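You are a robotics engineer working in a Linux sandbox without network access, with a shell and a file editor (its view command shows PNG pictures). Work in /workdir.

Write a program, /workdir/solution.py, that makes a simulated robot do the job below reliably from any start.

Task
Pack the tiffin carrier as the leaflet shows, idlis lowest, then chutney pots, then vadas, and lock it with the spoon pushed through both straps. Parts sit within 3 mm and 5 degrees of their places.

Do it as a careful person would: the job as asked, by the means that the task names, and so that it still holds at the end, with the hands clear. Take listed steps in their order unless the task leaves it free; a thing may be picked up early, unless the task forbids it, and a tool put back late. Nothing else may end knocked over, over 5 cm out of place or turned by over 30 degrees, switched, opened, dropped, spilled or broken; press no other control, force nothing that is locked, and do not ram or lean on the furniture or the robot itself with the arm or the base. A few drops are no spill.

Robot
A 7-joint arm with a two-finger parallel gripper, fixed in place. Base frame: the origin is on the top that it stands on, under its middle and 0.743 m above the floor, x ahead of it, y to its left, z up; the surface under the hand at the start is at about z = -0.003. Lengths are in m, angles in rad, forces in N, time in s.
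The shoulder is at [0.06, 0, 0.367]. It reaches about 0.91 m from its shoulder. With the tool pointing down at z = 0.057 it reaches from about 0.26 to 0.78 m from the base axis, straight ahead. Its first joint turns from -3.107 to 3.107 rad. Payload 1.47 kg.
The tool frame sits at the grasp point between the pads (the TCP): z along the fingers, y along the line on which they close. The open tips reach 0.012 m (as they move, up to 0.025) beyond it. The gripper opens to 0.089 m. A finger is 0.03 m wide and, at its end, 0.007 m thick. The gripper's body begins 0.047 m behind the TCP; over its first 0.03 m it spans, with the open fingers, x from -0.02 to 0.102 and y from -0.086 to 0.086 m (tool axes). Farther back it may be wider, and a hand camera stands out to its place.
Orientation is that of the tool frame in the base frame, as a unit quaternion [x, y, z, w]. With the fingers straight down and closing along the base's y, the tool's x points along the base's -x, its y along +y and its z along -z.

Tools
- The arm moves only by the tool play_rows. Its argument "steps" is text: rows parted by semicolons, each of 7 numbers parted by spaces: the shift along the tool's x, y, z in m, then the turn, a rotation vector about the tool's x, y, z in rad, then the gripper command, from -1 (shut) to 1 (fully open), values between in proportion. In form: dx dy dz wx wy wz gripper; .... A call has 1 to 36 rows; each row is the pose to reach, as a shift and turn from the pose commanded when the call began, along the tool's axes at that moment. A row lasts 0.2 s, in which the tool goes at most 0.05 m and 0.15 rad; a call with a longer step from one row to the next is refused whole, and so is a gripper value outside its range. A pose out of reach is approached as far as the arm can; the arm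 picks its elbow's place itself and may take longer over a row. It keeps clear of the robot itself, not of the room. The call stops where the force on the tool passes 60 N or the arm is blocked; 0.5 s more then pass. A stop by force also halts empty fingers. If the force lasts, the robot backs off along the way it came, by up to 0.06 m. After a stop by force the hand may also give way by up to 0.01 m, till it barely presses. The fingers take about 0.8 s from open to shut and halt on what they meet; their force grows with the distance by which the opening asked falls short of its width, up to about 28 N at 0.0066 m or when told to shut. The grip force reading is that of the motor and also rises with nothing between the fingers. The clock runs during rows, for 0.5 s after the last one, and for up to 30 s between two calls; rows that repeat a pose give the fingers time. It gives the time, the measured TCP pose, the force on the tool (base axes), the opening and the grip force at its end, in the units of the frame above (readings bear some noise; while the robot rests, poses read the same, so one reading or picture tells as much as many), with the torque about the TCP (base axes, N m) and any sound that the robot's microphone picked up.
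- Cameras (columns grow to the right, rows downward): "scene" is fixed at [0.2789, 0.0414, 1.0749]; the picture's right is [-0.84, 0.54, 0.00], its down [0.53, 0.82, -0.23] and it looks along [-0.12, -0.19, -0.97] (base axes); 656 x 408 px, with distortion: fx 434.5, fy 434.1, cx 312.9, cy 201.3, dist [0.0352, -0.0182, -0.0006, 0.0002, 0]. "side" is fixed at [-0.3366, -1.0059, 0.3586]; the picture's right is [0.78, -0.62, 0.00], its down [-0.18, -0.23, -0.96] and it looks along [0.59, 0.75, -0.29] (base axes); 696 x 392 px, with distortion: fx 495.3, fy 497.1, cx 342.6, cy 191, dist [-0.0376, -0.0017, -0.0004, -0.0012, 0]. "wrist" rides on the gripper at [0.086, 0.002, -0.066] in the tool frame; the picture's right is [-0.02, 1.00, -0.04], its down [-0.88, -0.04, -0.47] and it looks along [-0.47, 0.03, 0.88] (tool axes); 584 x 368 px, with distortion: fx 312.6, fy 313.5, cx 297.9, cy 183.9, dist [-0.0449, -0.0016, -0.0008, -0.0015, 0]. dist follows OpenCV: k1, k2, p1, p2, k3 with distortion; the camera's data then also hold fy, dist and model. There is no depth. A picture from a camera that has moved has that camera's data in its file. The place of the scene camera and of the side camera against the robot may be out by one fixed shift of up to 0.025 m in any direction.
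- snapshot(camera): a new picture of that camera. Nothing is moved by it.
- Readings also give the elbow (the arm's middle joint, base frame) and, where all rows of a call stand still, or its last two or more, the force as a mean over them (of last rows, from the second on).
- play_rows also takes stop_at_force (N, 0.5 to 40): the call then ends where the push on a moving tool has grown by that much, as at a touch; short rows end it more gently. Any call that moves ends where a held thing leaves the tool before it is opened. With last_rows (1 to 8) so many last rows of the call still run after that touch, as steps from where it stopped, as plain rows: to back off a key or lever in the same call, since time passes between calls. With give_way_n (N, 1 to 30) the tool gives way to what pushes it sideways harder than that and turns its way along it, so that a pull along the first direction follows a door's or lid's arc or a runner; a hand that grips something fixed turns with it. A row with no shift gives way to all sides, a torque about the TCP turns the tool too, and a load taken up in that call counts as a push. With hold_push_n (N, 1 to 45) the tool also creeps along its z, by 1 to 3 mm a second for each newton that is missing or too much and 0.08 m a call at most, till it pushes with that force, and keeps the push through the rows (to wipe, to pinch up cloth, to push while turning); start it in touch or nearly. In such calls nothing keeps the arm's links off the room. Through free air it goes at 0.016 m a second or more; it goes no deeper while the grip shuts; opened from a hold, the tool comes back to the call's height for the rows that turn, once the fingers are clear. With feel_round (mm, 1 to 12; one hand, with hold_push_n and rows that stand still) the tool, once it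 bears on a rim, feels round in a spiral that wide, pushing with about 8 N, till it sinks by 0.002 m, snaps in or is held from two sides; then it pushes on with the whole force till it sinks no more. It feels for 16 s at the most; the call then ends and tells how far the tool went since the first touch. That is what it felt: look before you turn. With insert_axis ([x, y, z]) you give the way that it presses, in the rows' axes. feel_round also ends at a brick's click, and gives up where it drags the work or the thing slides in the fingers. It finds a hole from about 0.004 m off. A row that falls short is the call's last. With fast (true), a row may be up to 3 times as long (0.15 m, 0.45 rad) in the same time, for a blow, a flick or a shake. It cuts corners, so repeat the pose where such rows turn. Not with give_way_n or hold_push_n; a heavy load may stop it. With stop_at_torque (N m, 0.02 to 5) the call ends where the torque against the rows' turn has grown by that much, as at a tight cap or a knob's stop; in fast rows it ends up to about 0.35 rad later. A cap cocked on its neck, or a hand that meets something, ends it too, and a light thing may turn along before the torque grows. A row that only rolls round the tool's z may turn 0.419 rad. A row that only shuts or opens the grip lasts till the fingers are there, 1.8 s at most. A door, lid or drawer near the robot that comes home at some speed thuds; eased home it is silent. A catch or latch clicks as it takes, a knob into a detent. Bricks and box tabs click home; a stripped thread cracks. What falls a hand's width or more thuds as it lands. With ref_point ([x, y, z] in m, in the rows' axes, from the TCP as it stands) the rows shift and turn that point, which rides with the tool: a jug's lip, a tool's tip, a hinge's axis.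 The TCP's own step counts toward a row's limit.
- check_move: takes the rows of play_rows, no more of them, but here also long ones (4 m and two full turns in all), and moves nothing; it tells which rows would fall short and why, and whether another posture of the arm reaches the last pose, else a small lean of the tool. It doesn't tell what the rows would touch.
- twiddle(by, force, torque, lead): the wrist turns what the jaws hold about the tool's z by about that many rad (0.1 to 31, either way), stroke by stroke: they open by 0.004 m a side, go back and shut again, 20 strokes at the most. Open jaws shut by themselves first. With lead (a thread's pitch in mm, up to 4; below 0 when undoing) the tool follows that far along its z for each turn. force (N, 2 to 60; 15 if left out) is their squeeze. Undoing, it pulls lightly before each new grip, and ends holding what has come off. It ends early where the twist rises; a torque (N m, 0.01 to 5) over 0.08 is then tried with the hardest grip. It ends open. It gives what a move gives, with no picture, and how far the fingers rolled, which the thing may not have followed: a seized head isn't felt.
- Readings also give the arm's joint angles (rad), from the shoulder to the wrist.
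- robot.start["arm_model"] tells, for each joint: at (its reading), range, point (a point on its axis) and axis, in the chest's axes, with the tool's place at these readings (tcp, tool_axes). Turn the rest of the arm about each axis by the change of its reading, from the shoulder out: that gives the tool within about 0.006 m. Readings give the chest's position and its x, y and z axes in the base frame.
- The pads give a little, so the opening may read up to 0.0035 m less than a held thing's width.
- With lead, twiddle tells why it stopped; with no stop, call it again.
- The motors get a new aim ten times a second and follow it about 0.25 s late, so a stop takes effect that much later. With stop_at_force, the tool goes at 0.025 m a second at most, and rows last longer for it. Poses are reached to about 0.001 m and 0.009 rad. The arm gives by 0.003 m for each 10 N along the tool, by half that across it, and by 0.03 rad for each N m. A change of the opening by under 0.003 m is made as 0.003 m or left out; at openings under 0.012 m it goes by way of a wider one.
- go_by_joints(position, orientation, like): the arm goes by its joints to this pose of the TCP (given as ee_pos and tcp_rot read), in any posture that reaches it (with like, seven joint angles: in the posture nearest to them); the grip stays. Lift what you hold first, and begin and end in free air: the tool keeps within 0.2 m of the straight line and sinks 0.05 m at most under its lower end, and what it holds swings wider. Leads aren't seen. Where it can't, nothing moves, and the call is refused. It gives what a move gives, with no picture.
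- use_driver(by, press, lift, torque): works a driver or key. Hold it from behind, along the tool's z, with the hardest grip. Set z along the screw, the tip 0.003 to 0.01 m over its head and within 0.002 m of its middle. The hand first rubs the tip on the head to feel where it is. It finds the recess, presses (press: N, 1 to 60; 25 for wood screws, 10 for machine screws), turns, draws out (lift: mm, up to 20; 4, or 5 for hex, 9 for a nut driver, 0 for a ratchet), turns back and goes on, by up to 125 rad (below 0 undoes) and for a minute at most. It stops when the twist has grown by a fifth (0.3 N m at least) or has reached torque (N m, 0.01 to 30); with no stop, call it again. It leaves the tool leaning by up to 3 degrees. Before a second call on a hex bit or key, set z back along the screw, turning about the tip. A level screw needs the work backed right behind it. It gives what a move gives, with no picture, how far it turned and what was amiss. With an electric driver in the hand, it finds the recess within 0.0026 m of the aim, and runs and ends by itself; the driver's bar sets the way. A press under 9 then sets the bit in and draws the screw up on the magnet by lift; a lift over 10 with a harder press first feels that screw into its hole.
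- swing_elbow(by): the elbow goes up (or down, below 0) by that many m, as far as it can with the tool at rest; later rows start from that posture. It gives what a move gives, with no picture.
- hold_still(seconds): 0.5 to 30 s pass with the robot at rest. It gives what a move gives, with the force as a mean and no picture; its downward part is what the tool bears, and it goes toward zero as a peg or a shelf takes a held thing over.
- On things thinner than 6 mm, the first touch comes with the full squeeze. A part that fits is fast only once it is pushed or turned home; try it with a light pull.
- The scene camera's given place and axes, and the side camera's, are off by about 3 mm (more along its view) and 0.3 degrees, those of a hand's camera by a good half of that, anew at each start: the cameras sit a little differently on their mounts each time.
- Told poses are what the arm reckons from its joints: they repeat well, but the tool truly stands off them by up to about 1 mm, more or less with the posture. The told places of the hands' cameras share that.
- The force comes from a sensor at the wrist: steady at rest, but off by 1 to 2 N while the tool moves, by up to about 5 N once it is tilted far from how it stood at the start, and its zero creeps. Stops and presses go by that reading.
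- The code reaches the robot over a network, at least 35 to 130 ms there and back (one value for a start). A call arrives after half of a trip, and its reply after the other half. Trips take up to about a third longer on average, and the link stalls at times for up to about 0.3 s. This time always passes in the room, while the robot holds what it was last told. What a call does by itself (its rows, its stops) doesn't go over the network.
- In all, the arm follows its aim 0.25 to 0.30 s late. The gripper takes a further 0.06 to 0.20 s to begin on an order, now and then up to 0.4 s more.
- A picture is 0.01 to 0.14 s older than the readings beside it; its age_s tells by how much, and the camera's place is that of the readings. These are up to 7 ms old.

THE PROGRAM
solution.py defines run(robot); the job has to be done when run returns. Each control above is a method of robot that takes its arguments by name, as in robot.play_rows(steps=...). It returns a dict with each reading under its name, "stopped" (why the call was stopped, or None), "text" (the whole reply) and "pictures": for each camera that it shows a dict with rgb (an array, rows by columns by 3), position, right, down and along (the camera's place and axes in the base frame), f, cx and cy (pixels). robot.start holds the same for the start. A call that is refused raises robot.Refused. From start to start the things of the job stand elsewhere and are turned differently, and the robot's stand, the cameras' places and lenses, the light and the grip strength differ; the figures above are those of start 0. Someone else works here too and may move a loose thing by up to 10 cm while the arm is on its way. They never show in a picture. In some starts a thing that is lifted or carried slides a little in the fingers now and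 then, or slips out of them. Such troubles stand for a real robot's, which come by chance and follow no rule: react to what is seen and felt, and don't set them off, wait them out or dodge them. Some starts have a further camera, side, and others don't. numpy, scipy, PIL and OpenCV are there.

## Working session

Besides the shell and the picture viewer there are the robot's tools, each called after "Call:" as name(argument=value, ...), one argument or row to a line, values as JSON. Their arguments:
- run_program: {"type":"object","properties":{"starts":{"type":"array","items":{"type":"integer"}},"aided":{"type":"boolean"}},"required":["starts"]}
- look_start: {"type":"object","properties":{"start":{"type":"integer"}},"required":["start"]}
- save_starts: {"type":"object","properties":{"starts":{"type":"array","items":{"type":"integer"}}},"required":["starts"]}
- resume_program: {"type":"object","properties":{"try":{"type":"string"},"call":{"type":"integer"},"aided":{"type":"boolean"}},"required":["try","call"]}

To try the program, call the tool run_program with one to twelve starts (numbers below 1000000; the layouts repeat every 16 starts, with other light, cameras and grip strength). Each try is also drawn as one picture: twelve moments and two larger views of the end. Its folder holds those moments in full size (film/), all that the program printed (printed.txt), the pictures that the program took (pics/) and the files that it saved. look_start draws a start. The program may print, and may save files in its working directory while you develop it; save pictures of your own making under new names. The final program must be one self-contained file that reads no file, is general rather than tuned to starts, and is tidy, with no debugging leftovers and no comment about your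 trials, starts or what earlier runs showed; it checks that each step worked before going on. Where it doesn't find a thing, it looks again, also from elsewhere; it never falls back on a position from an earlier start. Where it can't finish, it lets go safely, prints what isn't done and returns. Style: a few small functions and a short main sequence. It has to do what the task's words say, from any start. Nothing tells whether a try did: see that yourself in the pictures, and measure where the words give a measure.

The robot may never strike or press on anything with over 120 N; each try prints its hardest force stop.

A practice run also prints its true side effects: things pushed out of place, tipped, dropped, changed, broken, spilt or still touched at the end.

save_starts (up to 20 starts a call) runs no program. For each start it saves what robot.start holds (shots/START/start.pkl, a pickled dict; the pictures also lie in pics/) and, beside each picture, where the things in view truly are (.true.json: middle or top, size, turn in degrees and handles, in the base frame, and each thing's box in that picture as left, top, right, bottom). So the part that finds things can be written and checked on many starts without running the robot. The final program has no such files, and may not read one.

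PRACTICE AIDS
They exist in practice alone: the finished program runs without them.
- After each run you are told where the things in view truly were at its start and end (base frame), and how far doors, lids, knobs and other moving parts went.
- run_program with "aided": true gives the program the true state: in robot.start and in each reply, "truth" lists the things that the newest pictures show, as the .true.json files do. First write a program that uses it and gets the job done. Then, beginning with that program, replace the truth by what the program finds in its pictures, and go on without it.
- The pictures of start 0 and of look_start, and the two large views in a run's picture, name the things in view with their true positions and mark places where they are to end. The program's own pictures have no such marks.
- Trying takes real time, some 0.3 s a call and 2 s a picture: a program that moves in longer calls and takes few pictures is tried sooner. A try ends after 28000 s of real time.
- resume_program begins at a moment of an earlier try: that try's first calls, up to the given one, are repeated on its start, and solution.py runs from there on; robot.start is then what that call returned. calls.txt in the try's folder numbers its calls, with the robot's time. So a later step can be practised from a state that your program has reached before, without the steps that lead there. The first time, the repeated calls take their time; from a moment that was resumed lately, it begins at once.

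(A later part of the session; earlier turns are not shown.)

```bash
cd /workdir && cat src/motion.py; cat src/dbg.py; cat mk; wc -l src/*.py
```

```text
import contextlib
import itertools
from collections import namedtuple

import cv2
import numpy as np
from scipy.spatial.transform import Rotation

MM = 0.001
UP = np.array([0.0, 0.0, 1.0])
FLAT = np.array([1.0, 1.0, 0.0])
OPEN = 0.089
HAND = 0.247
CLEAR_Z = 0.25
TRAVEL_Z = 0.33

Pose = namedtuple("Pose", "p yaw lean")


class Trouble(Exception):
    """A step did not work."""


class Lost(Trouble):
    """A thing is not where it was."""


class OutOfReach(Trouble):
    """The arm does not get to a pose."""


def unit(degrees):
    a = np.radians(degrees)
    return np.stack([np.cos(a), np.sin(a), np.zeros_like(a)], -1)


def heading(v):
    return np.degrees(np.arctan2(v[..., 1], v[..., 0]))


def wrap(degrees, period=360.0):
    return (degrees + period / 2) % period - period / 2


def span(v):
    """Horizontal length."""
    return np.hypot(v[..., 0], v[..., 1])


def turn(yaw):
    return np.array([unit(yaw), unit(yaw + 90), UP]).T


def tool_axes(pose):
    """The hand's camera looks toward yaw; lean tips the top of the hand the same way."""
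    u, c, s = unit(pose.yaw), np.cos(np.radians(pose.lean)), np.sin(np.radians(pose.lean))
    return np.array([s * UP - c * u, unit(pose.yaw + 90), -c * UP - s * u]).T


def shifted(pose, by):
    return pose._replace(p=pose.p + by)


def at_height(pose, z):
    return pose._replace(p=pose.p * FLAT + z * UP)


def between(a, b, step):
    """Poses along the straight way from a to b."""
    way, spin, tip = b.p - a.p, wrap(b.yaw - a.yaw), b.lean - a.lean
    n = int(max(np.linalg.norm(way) / step, np.hypot(spin, tip) / 7)) + 1
    return [Pose(a.p + k * way, a.yaw + k * spin, a.lean + k * tip) for k in np.arange(1, n + 1) / n]


def tip_depth(gap):
    """How far the fingertips stand beyond the TCP."""
    return np.sqrt(0.055 ** 2 - (gap / 2 - 0.009) ** 2) - 0.030


def hand_boxes(gap, shut):
    """Lower and upper corners of boxes (tool axes, y mirrored) that hold the hand between two openings."""
    g, i, t = gap / 2 / MM, shut / 2 / MM, tip_depth(shut) / MM
    boxes = np.array([
        [-12.5, i, t - 42, 12.5, g + 7.5, t], [-15.7, i, t - 42, 15.7, g + 7.5, t - 2],  # fingers
        [-8, i, t - 42, 8, g + 14, t - 9], [-15, 0, -70, 15, g + 14, t - 39],
        [-8, 0, -70, 8, g + 20, t - 42], [-8, 0, -70, 8, g + 28, t - 49],  # links
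        [-8, 0, -85, 8, g + 36, t - 56], [-8, 0, -70, 8, g + 47, t - 63],
        [-23, 0, -150, 23, 51, -47], [-29, 0, -150, 29, 38, -55], [-38, 0, -150, 38, 20, -90],  # body
        [-61, 0, -120, 0, 16, -83], [0, 0, -128, 85, 9, -85], [70, 0, -106, 115, 20, -58],  # box, stalk, camera
        [-42, 0, -330, 42, 28, -150], [-28, 0, -330, 28, 57, -152]])  # wrist
    return boxes[:, :3] * MM, boxes[:, 3:] * MM


def clearances(pose, boxes, points):
    """Least distance from the points to each box of the hand."""
    q = (points - pose.p) @ tool_axes(pose)
    q[:, 1] = abs(q[:, 1])
    q = q[(abs(q[:, 0] - 0.02) < 0.1) & (q[:, 1] < 0.1)].T
    out = [np.maximum(low[:, None] - v, v - high[:, None]) for low, high, v in zip(boxes[0].T, boxes[1].T, q)]
    return np.maximum(np.maximum(out[0], out[1]), out[2]).min(1, initial=0.02)


class Arm:
    def __init__(self, robot):
        self.robot, self.last = robot, robot.start
        self.model = {key: np.array(value) for key, value in robot.start["arm_model"].items()}
        self.chest = np.array(robot.start["chest position"])
        self.shoulder = self.chest + self.model["point"][0]
        self.opening, self.keep_off, self.carrying = OPEN, 0.28, False

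    @property
    def p(self):
        return np.array(self.last["ee_pos"])

    @property
    def axes(self):
        return Rotation.from_quat(self.last["tcp_rot"]).as_matrix()

    @property
    def pose(self):
        axes = self.axes
        return Pose(self.p, heading(axes[:, 1]) - 90, np.degrees(np.arctan2(axes[2, 0], -axes[2, 2])))

    @property
    def gap(self):
        return self.last["finger_gap"]

    def squeeze(self):
        """The mean of a few readings of the grip force."""
        forces = []
        for _ in range(4):
            self.rest()
            forces.append(self.last["finger_force"])
        return np.mean(forces)

    def holding(self):
        return self.gap > 1.5 * MM and (self.last["finger_force"] > 0.7 or self.squeeze() > 0.25)

    def bearing(self, p):
        return heading(p - self.shoulder)

    def stretch(self, pose):
        """Distance from the shoulder to the wrist; the arm is straight at 0.648."""
        z = tool_axes(pose)[:, 2]
        v = pose.p - HAND * z - self.shoulder
        return np.hypot(v @ z, np.linalg.norm(v - (v @ z) * z) - 0.076)

    def twist(self, pose):
        """Angle of the last joint with the elbow up, in degrees."""
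        return wrap(180 + self.bearing(pose.p - HAND * tool_axes(pose)[:, 2]) - pose.yaw)

    def strain(self, pose):
        """How awkward a pose is for the arm: 0 if easy, 10 or more if hardly within reach."""
        radius = span(pose.p - HAND * tool_axes(pose)[:, 2] - self.shoulder)
        free_twist = 80 if span(pose.p - self.shoulder) < 0.23 else 150
        stretch, twist = max(self.stretch(pose), self.stretch(shifted(pose, 0.1 * UP))), abs(self.twist(pose))
        excess = [(0.27 - radius) * 12, (0.24 - radius) * 150, (0.225 - radius) * 400, (stretch - 0.625) * 1000,
                  (twist - free_twist) / 30, (twist - 150) / 3, twist / 900]
        return np.maximum(excess, 0).sum()

    def forward(self, joints):
        """The tool's place and axes, and each joint's point and axis."""
        m, rot, shift, points, axes = self.model, np.eye(3), self.chest, [], []
        turns = Rotation.from_rotvec(m["axis"] * (joints - m["at"])[:, None]).as_matrix()
        for point, axis, step in zip(m["point"], m["axis"], turns):
            points.append(rot @ point + shift)
            axes.append(rot @ axis)
            shift, rot = shift + rot @ (point - step @ point), rot @ step
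        return rot @ m["tcp"] + shift, rot @ m["tool_axes"].T, np.array(points), np.array(axes)

    def solve(self, pose, elbow, joints):
        """Joint angles near the given ones for a pose, with the elbow so far to the side."""
        goal = tool_axes(pose)
        side = unit(self.bearing(pose.p - HAND * goal[:, 2]) + 90)
        for _ in range(25):
            p, rot, points, axes = self.forward(joints)
            error = np.r_[pose.p - p, Rotation.from_matrix(goal @ rot.T).as_rotvec(),
                          elbow - (points[3] - self.shoulder) @ side if elbow else -joints[2]]
            if abs(error).max() < MM:
                break
            last = np.cross(axes, points[3] - points) @ side * (np.arange(7) < 3) if elbow else np.eye(7)[2]
            jac = np.c_[np.cross(axes, p - points), axes, last].T
            joints = joints + np.clip(jac.T @ np.linalg.solve(jac @ jac.T + 1e-4 * np.eye(7), error), -0.3, 0.3)
        return joints

    def postures(self, gate, way):
        """Joint angles at the gate, those first that leave the joints most room along the way from there."""
        seed = np.array([np.radians(self.bearing(gate.p)), 0, 0, 2, 0, 1.1, np.radians(self.twist(gate))])
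        found = []
        for elbow in (0, 0.16, -0.16):
            track = [self.solve(gate, elbow, self.solve(gate, 0, seed))]
            for a, b in zip([gate] + way, way):
                for pose in between(a, b, 0.06):
                    track.append(self.solve(pose, elbow, track[-1]))
            low, high = self.model["range"].T
            room = min(np.min(track - low), np.min(high - track), 0.3)
            found.append((abs(elbow) / 10 + 0.3 * (track[0][2] > 0.1) - room, track[0]))
        return [joints for _, joints in sorted(found, key=lambda f: f[0])]

    def rows(self, poses):
        shifts = (np.array([pose.p for pose in poses]) - self.p) @ self.axes
        turns = Rotation.from_matrix([self.axes.T @ tool_axes(pose) for pose in poses]).as_rotvec()
        rows = np.c_[shifts, turns * (abs(turns).max() > 0.006), np.full(len(poses), self.opening / OPEN * 2 - 1)]
        return ";".join(" ".join(f"{v:.5f}" for v in row) for row in rows)

    def note(self, reply):
        """Keeps a move's readings; tells whether it ended early at a touch ("touch") or for no cause ("again")."""
        self.last = reply
        why = reply["stopped"] or ""
        if "left the tool" in why:
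            self.rest()
            if self.carrying and not self.holding():
                raise Lost("it slipped out of the fingers")
            return "again"
        if "as much as was asked" in why:
            return "touch"
        if why:
            raise Trouble(why)
        if any(key.startswith("out of reach") for key in reply):
            raise OutOfReach("a pose is out of reach")

    def move(self, goal, step=0.025, **options):
        """Goes in a straight line; tells whether a touch ended it."""
        for _ in range(20):
            poses = between(self.pose, goal, step)
            ended = self.note(self.robot.play_rows(steps=self.rows(poses[:36]), **options))
            if ended == "touch" or not ended and len(poses) <= 36:
                return bool(ended)
        raise Trouble("the arm does not get there")

    def ease(self, goal, force, step=0.002):
        """Goes slowly, and on after a passing touch; returns how far from the goal it was held up."""
        left = [np.inf]
        while self.move(goal, step, stop_at_force=force):
            left.append(np.linalg.norm(goal.p - self.p))
            if left[-1] < MM or left[-2] - left[-1] < 0.004:
                return left[-1]
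        return 0.0

    def touch(self, force, depth):
        """Sinks in small steps till the hand bears on something; tells whether it does."""
        free = self.rest()[2]
        for _ in range(round(depth / 0.0007)):
            self.move(shifted(self.pose, -0.0007 * UP))
            log('   feel %.1f %.2f' % (self.p[2] / MM, self.last["force"][2] - free))  #DBG
            if self.rest()[2] - free > force:
                return True
        return False

    def climb(self, z):
        """Goes straight up; where the arm is folded too tightly for that, the hand leans away from the shoulder."""
        for _ in range(6):
            with contextlib.suppress(OutOfReach):
                return self.move(at_height(self.pose, z))
            (p, yaw, lean), out = self.pose, unit(self.bearing(self.p))
            self.move(Pose(p + 2 * MM * (out - UP), yaw, lean + 4 * out @ unit(yaw)))
        raise OutOfReach("the hand does not get up")

    def gate(self, pose):
        """A pose high over the table from which the given one is reached."""
        out = unit(self.bearing(pose.p))
        pose = shifted(at_height(pose, max(pose.p[2], TRAVEL_Z)), max(self.keep_off - span(pose.p - self.shoulder), 0) * out)
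        while self.stretch(pose) > 0.61:
            pose = shifted(pose, -0.01 * out)
        return pose

    def travel(self, goal, *then):
        """Goes high over the table to the goal, in a posture that also reaches the poses after it."""
        if self.p[2] < CLEAR_Z and span(self.p - self.shoulder) < 0.28:
            self.climb(CLEAR_Z)
        if np.linalg.norm(self.gate(self.pose).p - self.p) > 0.01:
            self.move(self.gate(self.pose))
        gate, way = self.gate(goal), [goal]
        if goal.p[2] < CLEAR_Z and span(goal.p - self.shoulder) < 0.28:
            way.insert(0, at_height(goal, CLEAR_Z))
        ahead = way + list(then)
        if not any(self.swing(gate, joints) and self.reaches(ahead) for joints in self.postures(gate, ahead)):
            self.circle(gate)
            if not self.reaches(ahead):
                raise OutOfReach("the way is out of reach")
        for pose in way:
            if np.linalg.norm(pose.p - self.p) > 0.003:
                self.move(pose)

    def circle(self, goal):
        """Goes round the shoulder by rows, without winding the last joint past its stop."""
        here = self.pose
        bearings, radii = self.bearing(np.array([here.p, goal.p])), span(np.array([here.p, goal.p]) - self.shoulder)
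        sweep = wrap(bearings[1] - bearings[0])
        spin = sweep + self.twist(here) - self.twist(goal)
        spin += wrap(goal.yaw - here.yaw - spin)
        for k in np.arange(1, 7) / 6:
            p = self.shoulder + (radii[0] + k * (radii[1] - radii[0])) * unit(bearings[0] + k * sweep)
            pose = Pose(p, here.yaw + k * spin, here.lean + k * (goal.lean - here.lean))
            self.move(at_height(pose, goal.p[2]))

    def reaches(self, way):
        poses = [q for a, b in zip([self.pose] + way, way) for q in between(a, b, 0.025)]
        return "would fall short" not in self.robot.check_move(steps=self.rows(poses[:36]))

    def swing(self, pose, joints):
        """Goes by the joints; tells whether there was a way."""
        try:
            for _ in range(5):
                if not self.note(self.robot.go_by_joints(
                        position=pose.p.tolist(), like=joints.tolist(),
                        orientation=Rotation.from_matrix(tool_axes(pose)).as_quat().tolist())):
                    return True
        except self.robot.Refused:
            pass
        return False

    def grip(self, opening):
        self.opening = opening
        self.last = self.robot.play_rows(steps=f"0 0 0 0 0 0 {opening / OPEN * 2 - 1:.5f}")

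    def rest(self, seconds=0.5):
        """Stands still; returns the mean force."""
        self.last = self.robot.hold_still(seconds=seconds)
        return np.array(self.last.get("mean force", self.last["force"]))


import pickle, time, traceback
LIMIT = 99
import warnings; warnings.simplefilter("error", RuntimeWarning)
_log = open('log.txt', 'w', buffering=1)
np.set_printoptions(precision=4, suppress=True, linewidth=200)
def log(*a): print(*a, file=_log)
class Spy:
    def __init__(s, r): s.r = r; s.start = r.start; s.Refused = r.Refused; s.n = 0; s.k = 0; s.last = r.start; s.truth = r.start.get('truth'); pickle.dump(dict(r.start), open('start.pkl', 'wb'))
    def __getattr__(s, name):
        def f(**kw):
            s.k += 1
            try: o = getattr(s.r, name)(**kw)
            except s.Refused as e:
                s.k -= 1; log('   #%d REFUSED' % s.k, name, e); raise
            if o.get('truth'): s.truth = o['truth']
            if name == 'snapshot':
                c = dict(o['pictures'][kw['camera']]); l = s.last
                c.update(ee=l['ee_pos'], rot=l['tcp_rot'], truth=o.get('truth'), q=l['joint angles'], gap=l['finger_gap'], cam=kw['camera'], call=s.k)
                pickle.dump(c, open('s%03d.pkl' % s.n, 'wb')); log('   #%d snap s%03d' % (s.k, s.n)); s.n += 1
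            elif 'ee_pos' in o:
                s.last = o; A = Rotation.from_quat(o['tcp_rot']).as_matrix()
                log('   #%d' % s.k, name[:4], kw['steps'].count(';') + 1 if 'steps' in kw else '', *['%s=%s' % (k[:7], v) for k, v in kw.items() if k not in ('steps', 'seconds', 'like', 'position', 'orientation')], 't%.0f' % o['time_s'], np.round(np.array(o['ee_pos']) * 1000, 1),
                    'y%.1f l%.1f r%.1f' % (wrap(heading(A[:, 1]) - 90), np.degrees(np.arctan2(A[2, 0], -A[2, 2])), np.degrees(A[2, 1])), 'F', o.get('mean force', o['force']), 'M', o['moment'], 'g%.1f/%.1f' % (o['finger_gap'] * 1000, o['finger_force']),
                    *(['q', np.round(o['joint angles'], 1)] if name != 'hold_still' else []), o['stopped'] or '', *[k for k in o if k.startswith(('out of', 'sound', 'hear'))], *[l for l in o['text'].split('\n') if 'thud' in l or 'click' in l])
            else: log('   #%d' % s.k, name, o['text'][:300])
            return o
        return f
_run = run
def run(robot):
    global SPY
    SPY = Spy(robot); t = time.process_time()
    try: _run(SPY)
    except Exception: log(traceback.format_exc()); print(traceback.format_exc()[-200:])
    log('cpu', time.process_time() - t)
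Thing.__repr__ = lambda s: '%s%s y%.1f t%.1f s%.2f' % (s.kind, np.round(s.p * 1000, 1), s.yaw, s.tilt, s.score)
def true_of(t):
    c = [(np.array([*q['centre'][:2], q['foot_top_z'][0]]), q) for q in SPY.truth or [] if q['name'].split()[-1] == t.kind]
    if not c: return 'no truth'
    p, q = min(c, key=lambda c: np.linalg.norm(c[0] - t.p))
    return 'ERR %s tilt%s' % (np.round((t.p - p) * 1000, 1), q['tilt']) + (' dyaw%.1f' % wrap(t.yaw - q['yaw'], 180) if t.kind in ('frame', 'handle') else '')
def report(b):
    SPY.truth = SPY.start.get('truth')
    for t in b.things: log('stock', t, true_of(t))
    log('scale', b.scale * 1000, [q['size'][2] / .175 for q in SPY.truth or [] if 'frame' in q['name']], 'table', b.table, 'mount', b.mount * 1000, [[round(r.score, 2) for r in t] for t in b.trays])
    pickle.dump(dict(things=[vars(t) for t in b.things], trays=[[vars(r) for r in t] for t in b.trays], scale=b.scale, mount=b.mount, table=b.table), open('bench.pkl', 'wb'))
def result(b, t, place, off):
    T = SPY.truth or []; f = [q for q in T if 'frame' in q['name']]; s = ''
    if f and t.kind != 'spoon':
        f = f[0]; yaw = b.frame.yaw + wrap(f['yaw'] - b.frame.yaw, 180); goal = np.array([*f['centre'][:2], f['foot_top_z'][0]]) + turn(yaw) @ place * f['size'][2] / 175
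        c = [(np.array([*q['centre'][:2], q['foot_top_z'][0]]) - goal, q['tilt']) for q in T if q['name'].split()[-1] == t.kind]
        if c: d, tilt = min(c, key=lambda c: np.linalg.norm(c[0])); s = 'TRUE %s %.1f tilt%s' % (np.round(d * 1000, 1), np.linalg.norm(d) * 1000, tilt)
    log('AGAIN' if t in b.packed else 'RESULT', t.kind, 'seen', np.round(off * 1000, 1), '%.1f' % (np.linalg.norm(off) * 1000), s)
def save_state(k):
    b = k.bench; log('STATE', SPY.k)
    pickle.dump(dict(things=[vars(t) for t in b.things], trays=[[vars(r) for r in t] for t in b.trays], scale=b.scale, mount=b.mount, table=b.table, packed=[b.things.index(t) for t in b.packed], hold=k.hold, held=k.held and b.things.index(k.held), places={b.things.index(t): p for t, p in k.places.items()}, model=SPY.start.get('arm_model')), open('state%d.pkl' % SPY.k, 'wb'))
def load_state(robot, path):
    d = pickle.load(open('/workdir/runs/' + path, 'rb')); robot.start.setdefault('arm_model', d['model']); k = Packer(robot); b = k.bench
    def th(q): t = Thing('x', UP); vars(t).update(q); return t
    b.things = [th(q) for q in d['things']]; b.trays = [[th(q) for q in t] for t in d['trays']]; b.scale, b.mount, b.table = d['scale'], d['mount'], d['table']
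    for i in d['packed']: b.load(b.things[i]) if hasattr(b, 'load') else b.packed.append(b.things[i])
    k.hold = d['hold']; k.held = d['held'] and b.things[d['held']]; k.arm.opening = 0 if k.held else OPEN; k.places = {b.things[i]: p for i, p in d['places'].items()}; k.last_thing = None
    return k
#!/bin/bash
cd /workdir/src; cat motion.py shapes.py vision.py bench.py "$@" > ../solution.py; python3 -m py_compile ../solution.py
  134 src/aided1.py
  155 src/bench.py
   64 src/dbg.py
   10 src/exp.py
  320 src/motion.py
  111 src/shapes.py
  407 src/task.py
  285 src/vision.py
 1486 total
```

```bash
cd /workdir && cat src/vision.py src/shapes.py
```

```text
def ramp(value, low, high):
    return np.clip((value - low) / (high - low), 0, 1)


def sample(image, pixels):
    pixels = pixels.astype(np.float32)
    return cv2.remap(image, pixels[..., 0], pixels[..., 1], cv2.INTER_LINEAR, borderMode=cv2.BORDER_REPLICATE)


class View:
    """A picture without its distortion, with maps of its edges by direction and of its colours."""

    def __init__(self, picture, arm, mount):
        self.lens = np.array([[picture["f"], 0, picture["cx"]],
                              [0, picture.get("fy", picture["f"]), picture["cy"]], [0, 0, 1]])
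        height, width = picture["rgb"].shape[:2]
        dist = np.array(picture.get("dist", np.zeros(5)), float)
        maps = cv2.initUndistortRectifyMap(self.lens, dist, None, self.lens, (width, height), cv2.CV_32FC1)
        rgb = cv2.remap(np.asarray(picture["rgb"], np.uint8), *maps, cv2.INTER_CUBIC, borderMode=cv2.BORDER_REPLICATE)
        self.rgb = cv2.GaussianBlur(rgb.astype(np.float32), (0, 0), 0.7)
        self.tone = np.sqrt(self.rgb + 10)
        u, _, v = np.linalg.svd([picture["right"], picture["down"], picture["along"]])
        self.told = np.array(picture["position"]), u @ v
        self.tcp, self.tool = arm.p, arm.axes
        self.remount(mount)
        self.clear = np.pad(np.ones((height - 6, width - 6), np.uint8), 3)
        self.mask_hand(arm)
        self.maps = (np.concatenate([self.edge_maps(), self.colour_maps()]) * 100).astype(np.int8)

    def remount(self, mount):
        """Corrects the told place and axes by a shift and a turn along the tool's axes."""
        self.p = self.told[0] + self.tool @ mount[:3]
        self.matrix = self.lens @ Rotation.from_rotvec(self.tool @ mount[3:]).apply(self.told[1])

    def project(self, points):
        q = (points - self.p) @ self.matrix.T
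        return q[..., :2] / np.maximum(q[..., 2:], MM)

    def mask_hand(self, arm):
        for low, high in list(zip(*hand_boxes(arm.gap, arm.gap)))[:7]:
            corners = np.array(list(itertools.product(*zip(np.maximum(low, [-1, arm.gap / 2, -1]) - MM, high + MM))))
            for mirror in ([1, 1, 1], [1, -1, 1]):
                hull = cv2.convexHull(self.project(arm.p + corners * mirror @ self.tool.T).astype(np.int32))
                cv2.fillConvexPoly(self.clear, hull, 0)

    def edge_maps(self):
        gx, gy = (cv2.Scharr(self.tone, cv2.CV_32F, i, 1 - i, scale=1 / 32) for i in (1, 0))
        a, b = (gx * gx - gy * gy).sum(2), (2 * gx * gy).sum(2)
        size = np.sqrt(np.hypot(a, b))
        ridge = size / np.hypot(cv2.dilate(size, np.ones((3, 3))), 2.5 * np.median(size) + 0.01)
        normal = np.arctan2(b, a) / 2
        fits = [np.sin(normal - np.float32(k * np.pi / BINS)) ** 2 for k in range(BINS)]
        return [ridge ** 2 * ((fit * fit) ** 2 - 0.27) / 0.73 for fit in fits]

    def colour_maps(self):
        r, g, b = cv2.split(self.rgb + 10)
        top, warm = np.maximum(np.maximum(r, g), b), (r - g) / (r + g)
        vivid = 1 - np.minimum(np.minimum(r, g), b) / top
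        light = top / np.median(top)
        pale = ramp(vivid, 0.5, 0.35) * ramp(warm, -0.09, -0.04) * ramp(light, 0.5, 1.2)
        return [ramp(warm, 0.22, 0.36),
                ramp(warm, 0.08, 0.15) * ramp(warm, 0.48, 0.33) * ramp((g - b) / r, 0.03, 0.15),
                pale,
                ramp(light, 0.85, 0.6) * ramp(vivid, 0.4, 0.25),
                ramp(light, 0.55, 0.75),
                ramp(warm, -0.03, -0.07),
                ramp(r / cv2.dilate(r, np.ones((15, 15))), 0.85, 0.6) * ramp(warm, -0.15, 0),
                ramp(cv2.erode(r, np.ones((25, 25))) / r, 0.9, 0.7) * pale]

    def cells(self, x, y):
        """Flat indices of pixels; those outside fall on the masked border."""
        height, width = self.clear.shape
        return np.clip(y + 0.5, 0, height - 1).astype(np.int32) * width + np.clip(x + 0.5, 0, width - 1).astype(np.int32)

    def shows(self, p, margin=0.0):
        x, y, z = self.matrix @ (p - self.p)
        height, width = self.clear.shape
        pad = 1.5 * margin * self.lens[0, 0]
        return z > 0.02 and -pad < x < width * z + pad and -pad < y < height * z + pad

    def misfit(self, points, way, reach):
        """For outline points: how many pixels off the nearest edge lies, pixels per metre of shift, and a weight."""
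        normal, pixels = way[:, ::-1] * [-1, 1], self.project(points)
        steps = np.arange(-reach - 1, reach + 1.01, 0.25)
        across = pixels[:, None] + steps[:, None] * normal[:, None]
        profile = sum(sample(self.tone, across + k * way[:, None]) for k in (-1.5, 0, 1.5)) / 3
        slope = cv2.GaussianBlur(np.linalg.norm(profile[:, 4:] - profile[:, :-4], axis=2), (5, 1), 1.2)
        before, mid, after, steps = slope[:, 1:-3], slope[:, 2:-2], slope[:, 3:-1], steps[4:-4]
        peaks = mid * (mid >= before) * (mid > after)
        best = np.argmax(np.sqrt(peaks) * np.exp(-0.7 * (steps / reach) ** 2), 1)
        strength = peaks[np.arange(len(best)), best]
        rates = np.stack([((self.project(points + d) - pixels) * normal).sum(1) for d in np.eye(3) * 1e-5], 1) / 1e-5
        return steps[best], rates, ramp(strength, 0.08, 0.4) * self.clear.take(self.cells(*pixels.T))


def robust_step(jacobian, errors, weights, offset, spread):
    """The change that best explains pixel errors, for unknowns that are offset from a guess of known spread."""
    step = np.zeros(len(spread))
    for width in (2.0, 1.0, 0.7, 0.5):
        weighted = jacobian.T * weights / (1 + ((errors - jacobian @ step) / width) ** 2)
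        step = np.linalg.solve(weighted @ jacobian + np.diag(spread ** -2.0), weighted @ errors - offset / spread ** 2)
    return step


def square(half, step=MM, heights=(0,)):
    ticks = np.arange(-round(half / step), round(half / step) + 1) * step
    return np.array(list(itertools.product(ticks, ticks, heights)))


class Eyes:
    """Finds things by laying their shapes over the hand camera's pictures."""

    def __init__(self, arm):
        self.arm, self.scale, self.mount, self.things = arm, MM, np.zeros(6), []

    def all(self, *kinds):
        return [thing for thing in self.things if thing.kind in kinds]

    def look(self):
        self.arm.rest()
        return View(self.arm.robot.snapshot(camera="wrist")["pictures"]["wrist"], self.arm, self.mount)

    def look_round(self, p):
        """Three pictures from high above a point."""
        views = []
        for side, back, lean in ((80, 0.06, 0), (180, 0.0, 20), (280, 0.06, 0)):
            yaw = self.arm.bearing(p) + side
            with contextlib.suppress(Trouble):
                self.arm.travel(self.arm.gate(Pose(p - back * unit(yaw), yaw, lean)))
                views.append(self.look())
        return views

    def place(self, thing, points):
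        return thing.p + np.asarray(points) * (MM if thing.kind in ("leaflet", "fingers") else self.scale) @ thing.axes.T

    def local(self, thing, points):
        return (points - thing.p) @ thing.axes / self.scale

    def hidden(self, points, thing, view):
        """Which of a thing's points lie behind other round things or behind the handle."""
        hidden = np.zeros(len(points), bool)
        for other in self.all("handle", *ROUND):
            if other is thing or span(other.p - thing.p) > 0.25:
                continue
            q, eye = self.local(other, points), self.local(other, view.p)
            radius, height = ROUND.get(other.kind, (0, 42))
            for z in (6, height / 2, height):
                crossing = q + (eye - q) * (z - q[:, 2:]) / (eye[2] - q[:, 2:])
                if other.kind == "handle":
                    behind = np.all(abs(crossing[:, :2]) < (50, 9), 1)
                else:
                    behind = (span(crossing) < radius) != ((span(q) < radius) & (q[:, 2] > 3))
                hidden |= behind & (q[:, 2] < z)
        return hidden

    def outline(self, thing, view):
        """The points of a thing's edges that face the camera, and their directions in the picture."""
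        if thing.parts:
            return map(np.vstack, zip(*[self.outline(part, view) for part in thing.parts if part.kind not in FOOD]))
        edges = SHAPES[thing.kind].edges
        points, along, up = self.place(thing, edges[:, :3]), edges[:, 3:6] @ thing.axes.T, thing.axes[:, 2]
        out = np.cross(along, up)
        facing, above = ((view.p - points) * out).sum(1), (view.p - points) @ up
        a, b = edges[:, 6:8].T * self.scale
        graze = np.arctan2(-b * facing, a * above)
        points = points + (a * np.cos(graze))[:, None] * out + (b * np.sin(graze))[:, None] * up
        shown = (edges[:, 8] == BOTH) | (edges[:, 8] * facing > 0.08 * above)
        if thing in self.things:
            shown &= ~self.hidden(points, thing, view)
        points, along = points[shown], along[shown]
        way = view.project(points + along * MM / 10) - view.project(points)
        return points, way / (span(way)[:, None] + 1e-12)

    def match(self, thing, views, shifts=np.zeros((1, 3))):
        """How well the pictures show the thing at each shift, from 0 to about 1."""
        edges, patches, _ = SHAPES[thing.kind]
        found, seen = np.zeros((2, len(shifts)))
        for view in views:
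            points, way = self.outline(thing, view)
            layers = np.r_[np.round(heading(way) / 180 * BINS) % BINS, patches[:, 3]].astype(np.int32)
            points = np.vstack([points, self.place(thing, patches[:, :3])])
            x, y, z = map(np.add.outer, np.float32(view.matrix @ shifts.T), np.float32(view.matrix @ (points - view.p).T))
            z = np.maximum(z, 1e-6)
            cells = view.cells(x / z, y / z)
            clear = view.clear.take(cells) | (thing.kind == "fingers")
            found += (view.maps.take(cells + layers * view.clear.size) * clear).sum(1) / 100
            seen += clear.sum(1)
        return found / (seen + 0.15 * (len(edges) + len(patches)))

    def fit(self, things, views, spread, reaches=(3, 2, 1.5), calibrate=False):
        """Fits things to the edges, and with calibrate the camera's mount and the scale, too.

        The spread tells how far they may shift (mm, level and up) and turn (degrees, tilt and yaw)."""
        own = np.repeat(np.r_[np.multiply(spread[:2], MM), np.radians(spread[2:])], [2, 1, 2, 1])
        spread = np.r_[np.repeat([0.3 * MM, 0.02 * MM, 0.004, 0.05], [2, 1, 3, 1]) * calibrate, np.tile(own, len(things))] + 1e-8
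        offset = np.zeros(len(spread))
        for reach in reaches:
            rows = [np.zeros((0, len(spread) + 2))]
            for (k, thing), view in itertools.product(enumerate(things), views):
                points, way = self.outline(thing, view)
                if view.clear.take(view.cells(*view.project(points).T)).any():
                    errors, rates, weights = view.misfit(points, way, reach)
                    rows.append(np.c_[-rates @ view.tool, np.cross(rates, points - view.p) @ view.tool,
                                      ((points - thing.p) * rates).sum(1),
                                      np.kron(np.eye(len(things))[k], np.c_[rates, np.cross(points - thing.p, rates)]),
                                      errors, weights])
            rows = np.vstack(rows)
            step = robust_step(rows[:, :-2], rows[:, -2], rows[:, -1], offset, spread)
            offset += step
            for thing, own in zip(things, step[7:].reshape(-1, 6)):
                thing.put(thing.p + own[:3], Rotation.from_rotvec(own[3:]).as_matrix() @ thing.axes)
            if calibrate:
                self.mount, self.scale = self.mount + step[:6], self.scale * (1 + step[6])
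                for view in views:
                    view.remount(self.mount)
        for thing in things:
            thing.score = self.match(thing, views)[0]

    def fit_crease(self, thing, view):
        """Centres a pale thing on pale ground by the crease in which its shading ends."""
        (points, way), shifts, tone = self.outline(thing, view), square(0.007, 0.3 * MM), view.tone.sum(2)
        pixels, normal = view.project(points + shifts[:, None]), way[:, ::-1] * [-1, 1]
        bends = np.diff([sample(tone, pixels + k * normal) for k in (-2.25, -0.75, 0.75, 2.25)], 2, axis=0)
        sharpness = np.hypot(np.maximum(bends.mean(0), 0), 0.7 * (bends[1] - bends[0]))
        thing.p = thing.p + shifts[np.sqrt(sharpness).sum(1).argmax()]
        log('crease', thing, true_of(thing))  #DBG

    def search(self, kind, views, centre, radius, step=0.003, yaws=(0.0,), keep=1, apart=0.03):
        """The likeliest places, well apart, for a thing of this kind within a radius of the centre."""
        shifts, found = square(min(radius, 15 * step), step), []
        for tile in centre + square(radius, 31 * step):
            showing = [view for view in views if view.shows(tile, 25 * step)]
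            for yaw in yaws if showing and span(tile - centre) < radius + 15 * step else ():
                scores = self.match(Thing(kind, tile, yaw), showing, shifts)
                for _ in range(min(keep, 3)):
                    best = scores.argmax()
                    found.append(Thing(kind, tile + shifts[best], yaw, scores[best]))
                    scores = scores * (span(shifts - shifts[best]) > apart)
        return best_apart(found, keep, apart)

    def covers(self, thing, p):
        """Whether a known thing takes up this place."""
        q = self.local(thing, p)
        if thing.kind in ROUND:
            return span(q) < ROUND[thing.kind][0] + 8 and -8 < q[2] < (4 if thing.kind == "tin" else 12)
        return q[0] > 0 and abs(q[1]) < 300 if thing.kind == "leaflet" else thing.kind == "spoon" and span(q) < 25

    def find(self, kind, views, centre, radius, count=1):
        """Up to so many things of a kind that are not yet known: first by a telling part, then by the whole shape."""
        part, coarse, fine, least = TELLS[kind]
        found = []
        for guess in self.search(part, views, centre, radius, yaws=coarse, keep=count + 24):
            if not any(self.covers(other, guess.p) for other in self.things):
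                found += self.search(kind, views, guess.p, 0.004, 0.002, fine)
                self.fit(found[-1:], views, (5, 3, 0, 5))
        return best_apart([thing for thing in found if thing.score > least], count, 0.03)

    def find_mount(self, views):
        """Measures where the camera sits by the outline of the open fingers."""
        shifts = np.array(list(itertools.product(np.arange(-7, 7.1, 0.5) * MM, repeat=3)))
        scores, fingers = 0, Thing("fingers", UP)
        for view in views:
            fingers.p, fingers.axes = view.tcp, view.tool
            scores = scores + self.match(fingers, [view], shifts @ view.tool.T)
        self.mount[:3] -= shifts[np.argsort(scores)[-8:]].mean(0)
        for view in views:
            view.remount(self.mount)

    def find_tray(self, views, centre):
        """The four rims of the tray round a point."""
        trays, steps = [], np.arange(0.04, 0.26, 0.001)[:, None]
        for yaws in np.arange(90)[:, None] + [0.0, 90, 180, 270]:
            scores = [self.match(Thing("rim", centre, yaw), views, steps * unit(yaw)) for yaw in yaws]
            trays.append([Thing("rim", centre + steps[s.argmax()] * unit(yaw), yaw, s.max()) for s, yaw in zip(scores, yaws)])
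        return max(trays, key=lambda rims: sum(rim.score for rim in rims))


def best_apart(things, keep, apart):
    kept = []
    for thing in sorted(things, key=lambda t: -t.score):
        if len(kept) < keep and all(span(thing.p - other.p) > apart for other in kept):
            kept.append(thing)
    return kept


# Shapes are in nominal millimetres from the middle of a thing's foot; the true scale is measured.
# An edge is a set of rows: point, direction, the half widths of its rounding, and the side it is seen from.
BOTH, NEAR, FAR = 0, 1, -1
BINS = 12
RED, BROWN, PALE, DARK, LIGHT, GREEN, HOLE, PRINT = range(BINS, BINS + 8)
Shape = namedtuple("Shape", "edges patches body")


def ring(r, z, n=48, side=BOTH, rounding=(0, 0), x=0, squash=1.0):
    out, along = unit(np.arange(n) * 360 / n), unit(np.arange(n) * 360 / n + 90) * [1, squash, 1]
    return np.c_[r * out * [1, squash, 1] + [x, 0, z], along / span(along)[:, None], np.tile([*rounding, side], (n, 1))]


def line(a, b, n, side=BOTH, rounding=(0, 0)):
    way = np.subtract(b, a)
    return np.c_[a + (np.arange(n)[:, None] + 0.5) / n * way,
                 np.tile([*way / np.linalg.norm(way), *rounding, side], (n, 1))]


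def box(x0, x1, y, z, nx, ny, side=BOTH):
    corners = [(x0, -y, z), (x1, -y, z), (x1, y, z), (x0, y, z), (x0, -y, z)]
    return np.vstack([line(a, b, n, side) for a, b, n in zip(corners, corners[1:], (nx, ny, nx, ny))])


def twice(*edges):
    """The edges and their copies half a turn round."""
    edges = np.vstack(edges)
    return np.vstack([edges, edges * [-1, -1, 1, -1, -1, 1, 1, 1, 1]])


def open_fingers(grow):
    """Their outline as the hand's camera sees it, in the tool's axes."""
    tip, far, side = 11.7 + 1.5 * grow, -15.3 - 1.5 * grow, 51.9 + grow
    one = np.vstack([line((-10, 44.8, tip), (10, 44.8, tip), 10), line((far, 44.8, 5), (far, 44.8, -17), 8),
                     line((15.3, side, 6), (15.3, side, -3), 8), line((14.1, 47, tip), (14.1, 50, tip), 6)])
    return np.vstack([one, one * [1, -1, 1, 1, -1, 1, 1, 1, 1]])


def shape(edges, patches=(), body=()):
    patches = [np.c_[edge[:, :3], np.full(len(edge), colour)] for colour, edge in patches]
    return Shape(np.vstack(edges), np.vstack([np.zeros((0, 4)), *patches]), np.vstack(body or edges)[:, :3])


BASE = np.vstack([ring(67.3, 3.5), ring(61.2, 8.5, 32), ring(58, 4.5, 32, FAR)])
BOWL = ring(23, 14, 40, squash=17 / 23)
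GRIP = twice(line((-34, 0, 42), (34, 0, 42), 12, rounding=(7, 7)), line((36, -5, 44), (36, 5, 44), 3))
SOFT, FOOD = ("idli", "vada"), ("idli", "vada", "pot")
ROUND = {"tin": (60, 46), "lid": (62, 9), "idli": (21, 17), "vada": (23, 16), "pot": (23, 30)}
SHAPES = {
    "tin": shape([ring(61.8, 45, rounding=(0.2, 1)), ring(59.4, 45.7, 24), ring(59.2, 6.6, 32, FAR), ring(61.5, 6.7, 32, NEAR)],
                 body=[ring(r, z, 100) for r in (58.5, 62) for z in (46, 34, 22)]),
    "lid": shape([ring(62.1, 6.7, 64, rounding=(0.2, 1.1)), ring(15, 27, 24)], body=[ring(62, 9, 100), ring(14, 28, 24)]),
    "base": shape([BASE], [(GREEN, ring(73, 0, 12))]),
    "frame": shape([BASE, twice(*[line((x, y, 20), (x, y, 169), 10) for x in (64.5, 67.5) for y in (-11, 11)],
                                *[line((x, -5, z), (x, 5, z), 4) for x in (64.5, 67.5) for z in (157, 175)])],
                   body=[twice(*[line((x, y, 0), (x, y, 178), 30) for x in (64.5, 67.5) for y in (-11, 0, 11)]),
                         ring(67, 4, 80), ring(61, 10, 80)]),
    "idli": shape([ring(14.4, 10, 32, rounding=(6.7, 7.5))], [(PALE, ring(11, 18, 10))],
                  [ring(21, 10, 36), ring(20.5, 13.3, 36), ring(18, 16.5, 24), ring(10, 19.5, 12)]),
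    "vada": shape([ring(14, 10, 32, rounding=(10, 10))], [(BROWN, ring(15, 19, 12)), (HOLE, ring(1, 14, 6))],
                  [ring(24, 10, 36), ring(22.5, 15, 36), ring(16, 20, 24)]),
    "pot": shape([ring(22.5, 26.2, 32, rounding=(0.2, 3.7))], [(RED, ring(15, 30, 12)), (RED, ring(2, 30, 6))],
                 [ring(23, z, 36) for z in (30, 20, 10)] + [ring(12, 30, 16)]),
    "handle": shape([box(-74, 74, 16.25, 3, 14, 5), twice(box(63.2, 68.8, 12.3, 4, 1, 4)), GRIP],
                    [(DARK, line((-33, 0, 42), (33, 0, 42), 15))],
                    [box(-74, 74, 16, 4, 30, 8), box(-42, 42, 7, 47, 20, 3), box(-52, 52, 9, 25, 20, 4)]),
    "spoon": shape([BOWL, line((-180, -4.5, 13), (-25, -4.5, 13), 24),
                    line((-25, 4.5, 13), (-180, 4.5, 13), 24)],
                   body=[BOWL, box(-189, -23, 4.5, 15, 40, 2)]),
    "bowl": shape([BOWL]),
    "grip": shape([GRIP], [(DARK, line((-33, 0, 42), (33, 0, 42), 16))]),
    "fingers": shape([open_fingers(0)], [(DARK, open_fingers(-0.8)), (LIGHT, open_fingers(0.8))]),
    "rim": shape([line((x, -100, 12), (x, 100, 12), 20) for x in (0, -4)],
                 [(GREEN, line((12, -100, 0), (12, 100, 0), 10)), (PALE, line((-3, -100, 12), (-3, 100, 12), 10))]),
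    "leaflet": shape([line((0, -200, 2), (0, 200, 2), 20)],
                     [(GREEN, line((-12, -215, 0), (-12, 215, 0), 20))] +
                     [(GREEN, line((0, y, 0), (40, y, 0), 10)) for y in (-240, 240)] +
                     [(PRINT, line((z / 2, -215, z), (z / 2, 215, z), 20)) for z in (8, 60, 120)],
                     [line((z / 2 - 5, -240, z), (z / 2 - 5, 240, z), 30) for z in range(0, 300, 15)] +
                     [line((120, -600, z), (120, 600, z), 40) for z in range(0, 600, 30)]),
}
ANY = np.zeros(1)
TELLS = {  # the part to look for, its turns, the turns of the whole, the least score
    "pot": ("pot", ANY, ANY, 0.45), "vada": ("vada", ANY, ANY, 0.48), "idli": ("idli", ANY, ANY, 0.52),
    "tin": ("tin", ANY, ANY, 0.22), "lid": ("lid", ANY, ANY, 0.27),
    "frame": ("base", ANY, np.arange(0, 180, 2.0), 0.3),
    "handle": ("grip", np.arange(0, 180, 10.0), np.arange(0, 180, 2.0), 0.3),
    "spoon": ("bowl", np.arange(0, 180, 20.0), np.arange(0, 360, 1.5), 0.35)}


class Thing:
    def __init__(self, kind, p, yaw=0.0, score=0.0):
        self.kind, self.p, self.axes, self.score = kind, np.array(p, float), turn(yaw), score
        self.parts = []

    def put(self, p, axes):
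        """Sets its place, and takes its parts along."""
        change = Rotation.from_matrix(axes @ self.axes.T).as_matrix()
        for part in self.parts:
            part.put(p + change @ (part.p - self.p), change @ part.axes)
        self.p, self.axes = p, axes

    @property
    def yaw(self):
        return heading(self.axes[:, 0])

    @property
    def tilt(self):
        return np.degrees(np.arccos(min(self.axes[2, 2], 1)))
```

```bash
cd /workdir && cat rs lg fr fm st sh1; ls runs | tail -30; ls runs/033* | head -30
```

```text
#!/usr/bin/env python3
import sys,glob,re
for d in sorted(glob.glob(f'/workdir/runs/{sys.argv[1]}*'),key=lambda s:int(s.split('start')[1])):
    out=[]
    for l in open(d+'/log.txt'):
        g=re.match(r'RESULT (\w+) seen \[.*?\] (\S+)(?: TRUE \[.*?\] (\S+))?',l)
        if g: out.append(g[1][0]+g[2]+('/'+g[3] if g[3] else ''))
        if l.startswith('TROUBLE'): out.append('!')
        if l.startswith('SLID'): out.append('~')
        if l.startswith('NUDGE'): out.append('>')
    print(d.split('start')[1]+':',' '.join(out))
#!/bin/bash
# lg run from to: the log between call numbers, compact (Q=1 keeps joints, M=1 moments, H=1 holds)
f=$(ls -d /workdir/runs/$1*|head -1)/log.txt
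awk -v a=$2 -v b=$3 '{if(match($0,/^   #[0-9]+/)) k=substr($0,5)+0; if(k>=a&&k<=b)print}' $f | grep -v -E "check_move every|squeeze|${H:+XXX} hold t" | sed -E "s/; the commanded pose is now the measured one//; s/${M:+XXX} M \[[^]]*\]//; s/${Q:+XXX} q \[[^]]*\]//; s/ t[0-9]+ / /; s/ r-?0\.[0-4]//; s/ tilt0//; s/ t0\.0//; s/stopped in row ([0-9]+).*as much as was asked.*/TOUCH\1/; s/stop_at=/@/; s/ +/ /g; s/\[ /[/g; s/ \]/]/g" | cut -c1-${W:-170}
#!/usr/bin/env python3
# fr RUN [n]: frame estimate errors (distance/yaw) at each tracked view; capital = group, f = frame alone
import sys,glob,re,numpy as np
for d in sorted(glob.glob(f'/workdir/runs/{sys.argv[1]}'),key=lambda s:int(s.split('start')[1])):
    o=[]
    for l in open(d+'/log.txt'):
        if ' snap ' in l: k=l.split()[-1][1:].lstrip('0')
        if l.startswith('PLAN'): o.append('|'+l[5])
        g=re.match(r'(track|LOST) frame.* s(\S+) by.*ERR \[(.*?)\].*dyaw(\S+) .*\+(\d+)',l)
        if g:
            e=np.array(g[3].split(),float); s='%.1f/%.0f'%(np.hypot(*e[:2]),float(g[4])) if g[1]=='track' else 'x'
            o.append(('%s:'%k if g[5]!='0' else 'f')+s.replace('/-0','').replace('/0',''))
    print(d.split('start')[1]+':',' '.join(o[:int((sys.argv+[999])[2])]))
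#!/usr/bin/env python3
# fm RUNGLOB [n]: call ranges in which the frame truly moved
import sys,glob,pickle,numpy as np
for d in sorted(glob.glob(f'/workdir/runs/{sys.argv[1]}'),key=lambda s:int(s.split('start')[1])):
    last=None; out=[]
    for f in sorted(glob.glob(d+'/s[0-9]*.pkl')):
        c=pickle.load(open(f,'rb')); q=[q for q in c['truth'] or [] if 'frame' in q['name']]
        if q:
            p=np.array([*q[0]['centre'],q[0]['yaw']/1000])*1000
            if last and abs(p-last[0]).max()>1.5: out.append('%d-%d%s'%(last[1],c['call'],np.round(p-last[0]).astype(int).tolist()))
            last=p,c['call']
    print(d.split('start')[1]+':',' '.join(out[:int((sys.argv+[7])[2])]).replace(', ',' '))
#!/usr/bin/env python3
# st RUNGLOB: what seating a tin or lid did to the tin below and its food (aided runs)
import sys,glob,re,pickle,numpy as np
n=0; out=[]
for d in sorted(glob.glob(f'/workdir/runs/{sys.argv[1]}')):
    try: T=open(d+'/log.txt').read()
    except OSError: continue
    for g in re.finditer(r'snap s(\d+)\n((?:(?!.* snap ).*\n)*?seat.*\n(?:(?!.* snap ).*\n)*).* snap s(\d+)',T):
        A,B=[pickle.load(open(d+'/s%s.pkl'%k,'rb'))['truth'] for k in (g[1],g[3])]
        F=[[q for q in t or [] if 'frame' in q['name']] for t in (A,B)]
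        if not all(F): continue
        f=np.array(F[0][0]['centre']); ins=lambda t,ks:[q for q in t if q['name'].split()[-1] in ks and np.hypot(*(q['centre']-f)[:2])<.05 and q['centre'][2]<.15]
        if not ins(A,['tin']) or ins(A,['lid']): continue
        near=lambda q:min([r for r in B if r['name']==q['name']],key=lambda r:np.linalg.norm(np.subtract(r['centre'],q['centre'])),default=q)
        low=max(ins(A,['tin']),key=lambda q:q['centre'][2]); dy=(near(low)['yaw']-low['yaw']+180)%360-180
        mv=max([x for x in [np.linalg.norm(np.subtract(near(q)['centre'],q['centre']))*1000 for q in ins(A,['idli','pot','vada'])] if x<30]+[0])
        top=max(ins(B,['tin','lid']),key=lambda q:q['centre'][2]); n+=1
        s=[round(float(x),1) for x in re.findall(r'^seat (\S+)',g[2],re.M)]
        if abs(dy)>1.5 or mv>1.8 or len(s)>1 or len(sys.argv)>2: out.append('%s s%s %s rel%.0f turn%+.0f food%.0f seat%s'%(d[14:].replace('_start',':'),g[1],top['name'][7],(top['yaw']-low['yaw'])%360,dy,mv,s[:4]))
print(n,'seatings'); print('\n'.join(out))
#!/usr/bin/env python3
# sh1 RUN snap...: truth in and near the carrier, relative to the frame (base axes, mm)
import sys,pickle,numpy as np
for k in sys.argv[2:]:
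    c=pickle.load(open(f'/workdir/runs/{sys.argv[1]}/s{int(k):03d}.pkl','rb')); f=[q for q in c['truth'] if 'frame' in q['name']][0]; o=np.array([*f['centre'][:2],f['foot_top_z'][0]])
    print('#%d'%c['call'],o,f['yaw'],*['%s%s%s'%(q['name'].split()[-1][0],np.round(([*q['centre'][:2],q['foot_top_z'][0]]-o)*1000).astype(int).tolist(),'t%d'%q['tilt'] if q['tilt'] else '') for q in c['truth'] if q is not f and 'tiffin' in q['name'] and np.hypot(*(q['centre']-o)[:2])<.06])
026_start12
026_start14
026_start15
026_start37
026_start6
026_start8
027_start10
027_start11
027_start12
027_start14
027_start15
027_start37
027_start6
027_start8
028_start11
028_start14
028_start8
029_start10
029_start11
029_start14
029_start6
030_start6
031_start6
032_start6
033_start11
033_start14
033_start37
033_start6
034_start37
035_start6
runs/033_start11:
bench.pkl
calls.txt
film
film.png
log.txt
pics
printed.txt
s000.pkl
s001.pkl
s002.pkl
s003.pkl
s004.pkl
s005.pkl
s006.pkl
s007.pkl
s008.pkl
s009.pkl
s010.pkl
s011.pkl
s012.pkl
s013.pkl
s014.pkl
s015.pkl
s016.pkl
s017.pkl
s018.pkl
s019.pkl
s020.pkl
s021.pkl
```

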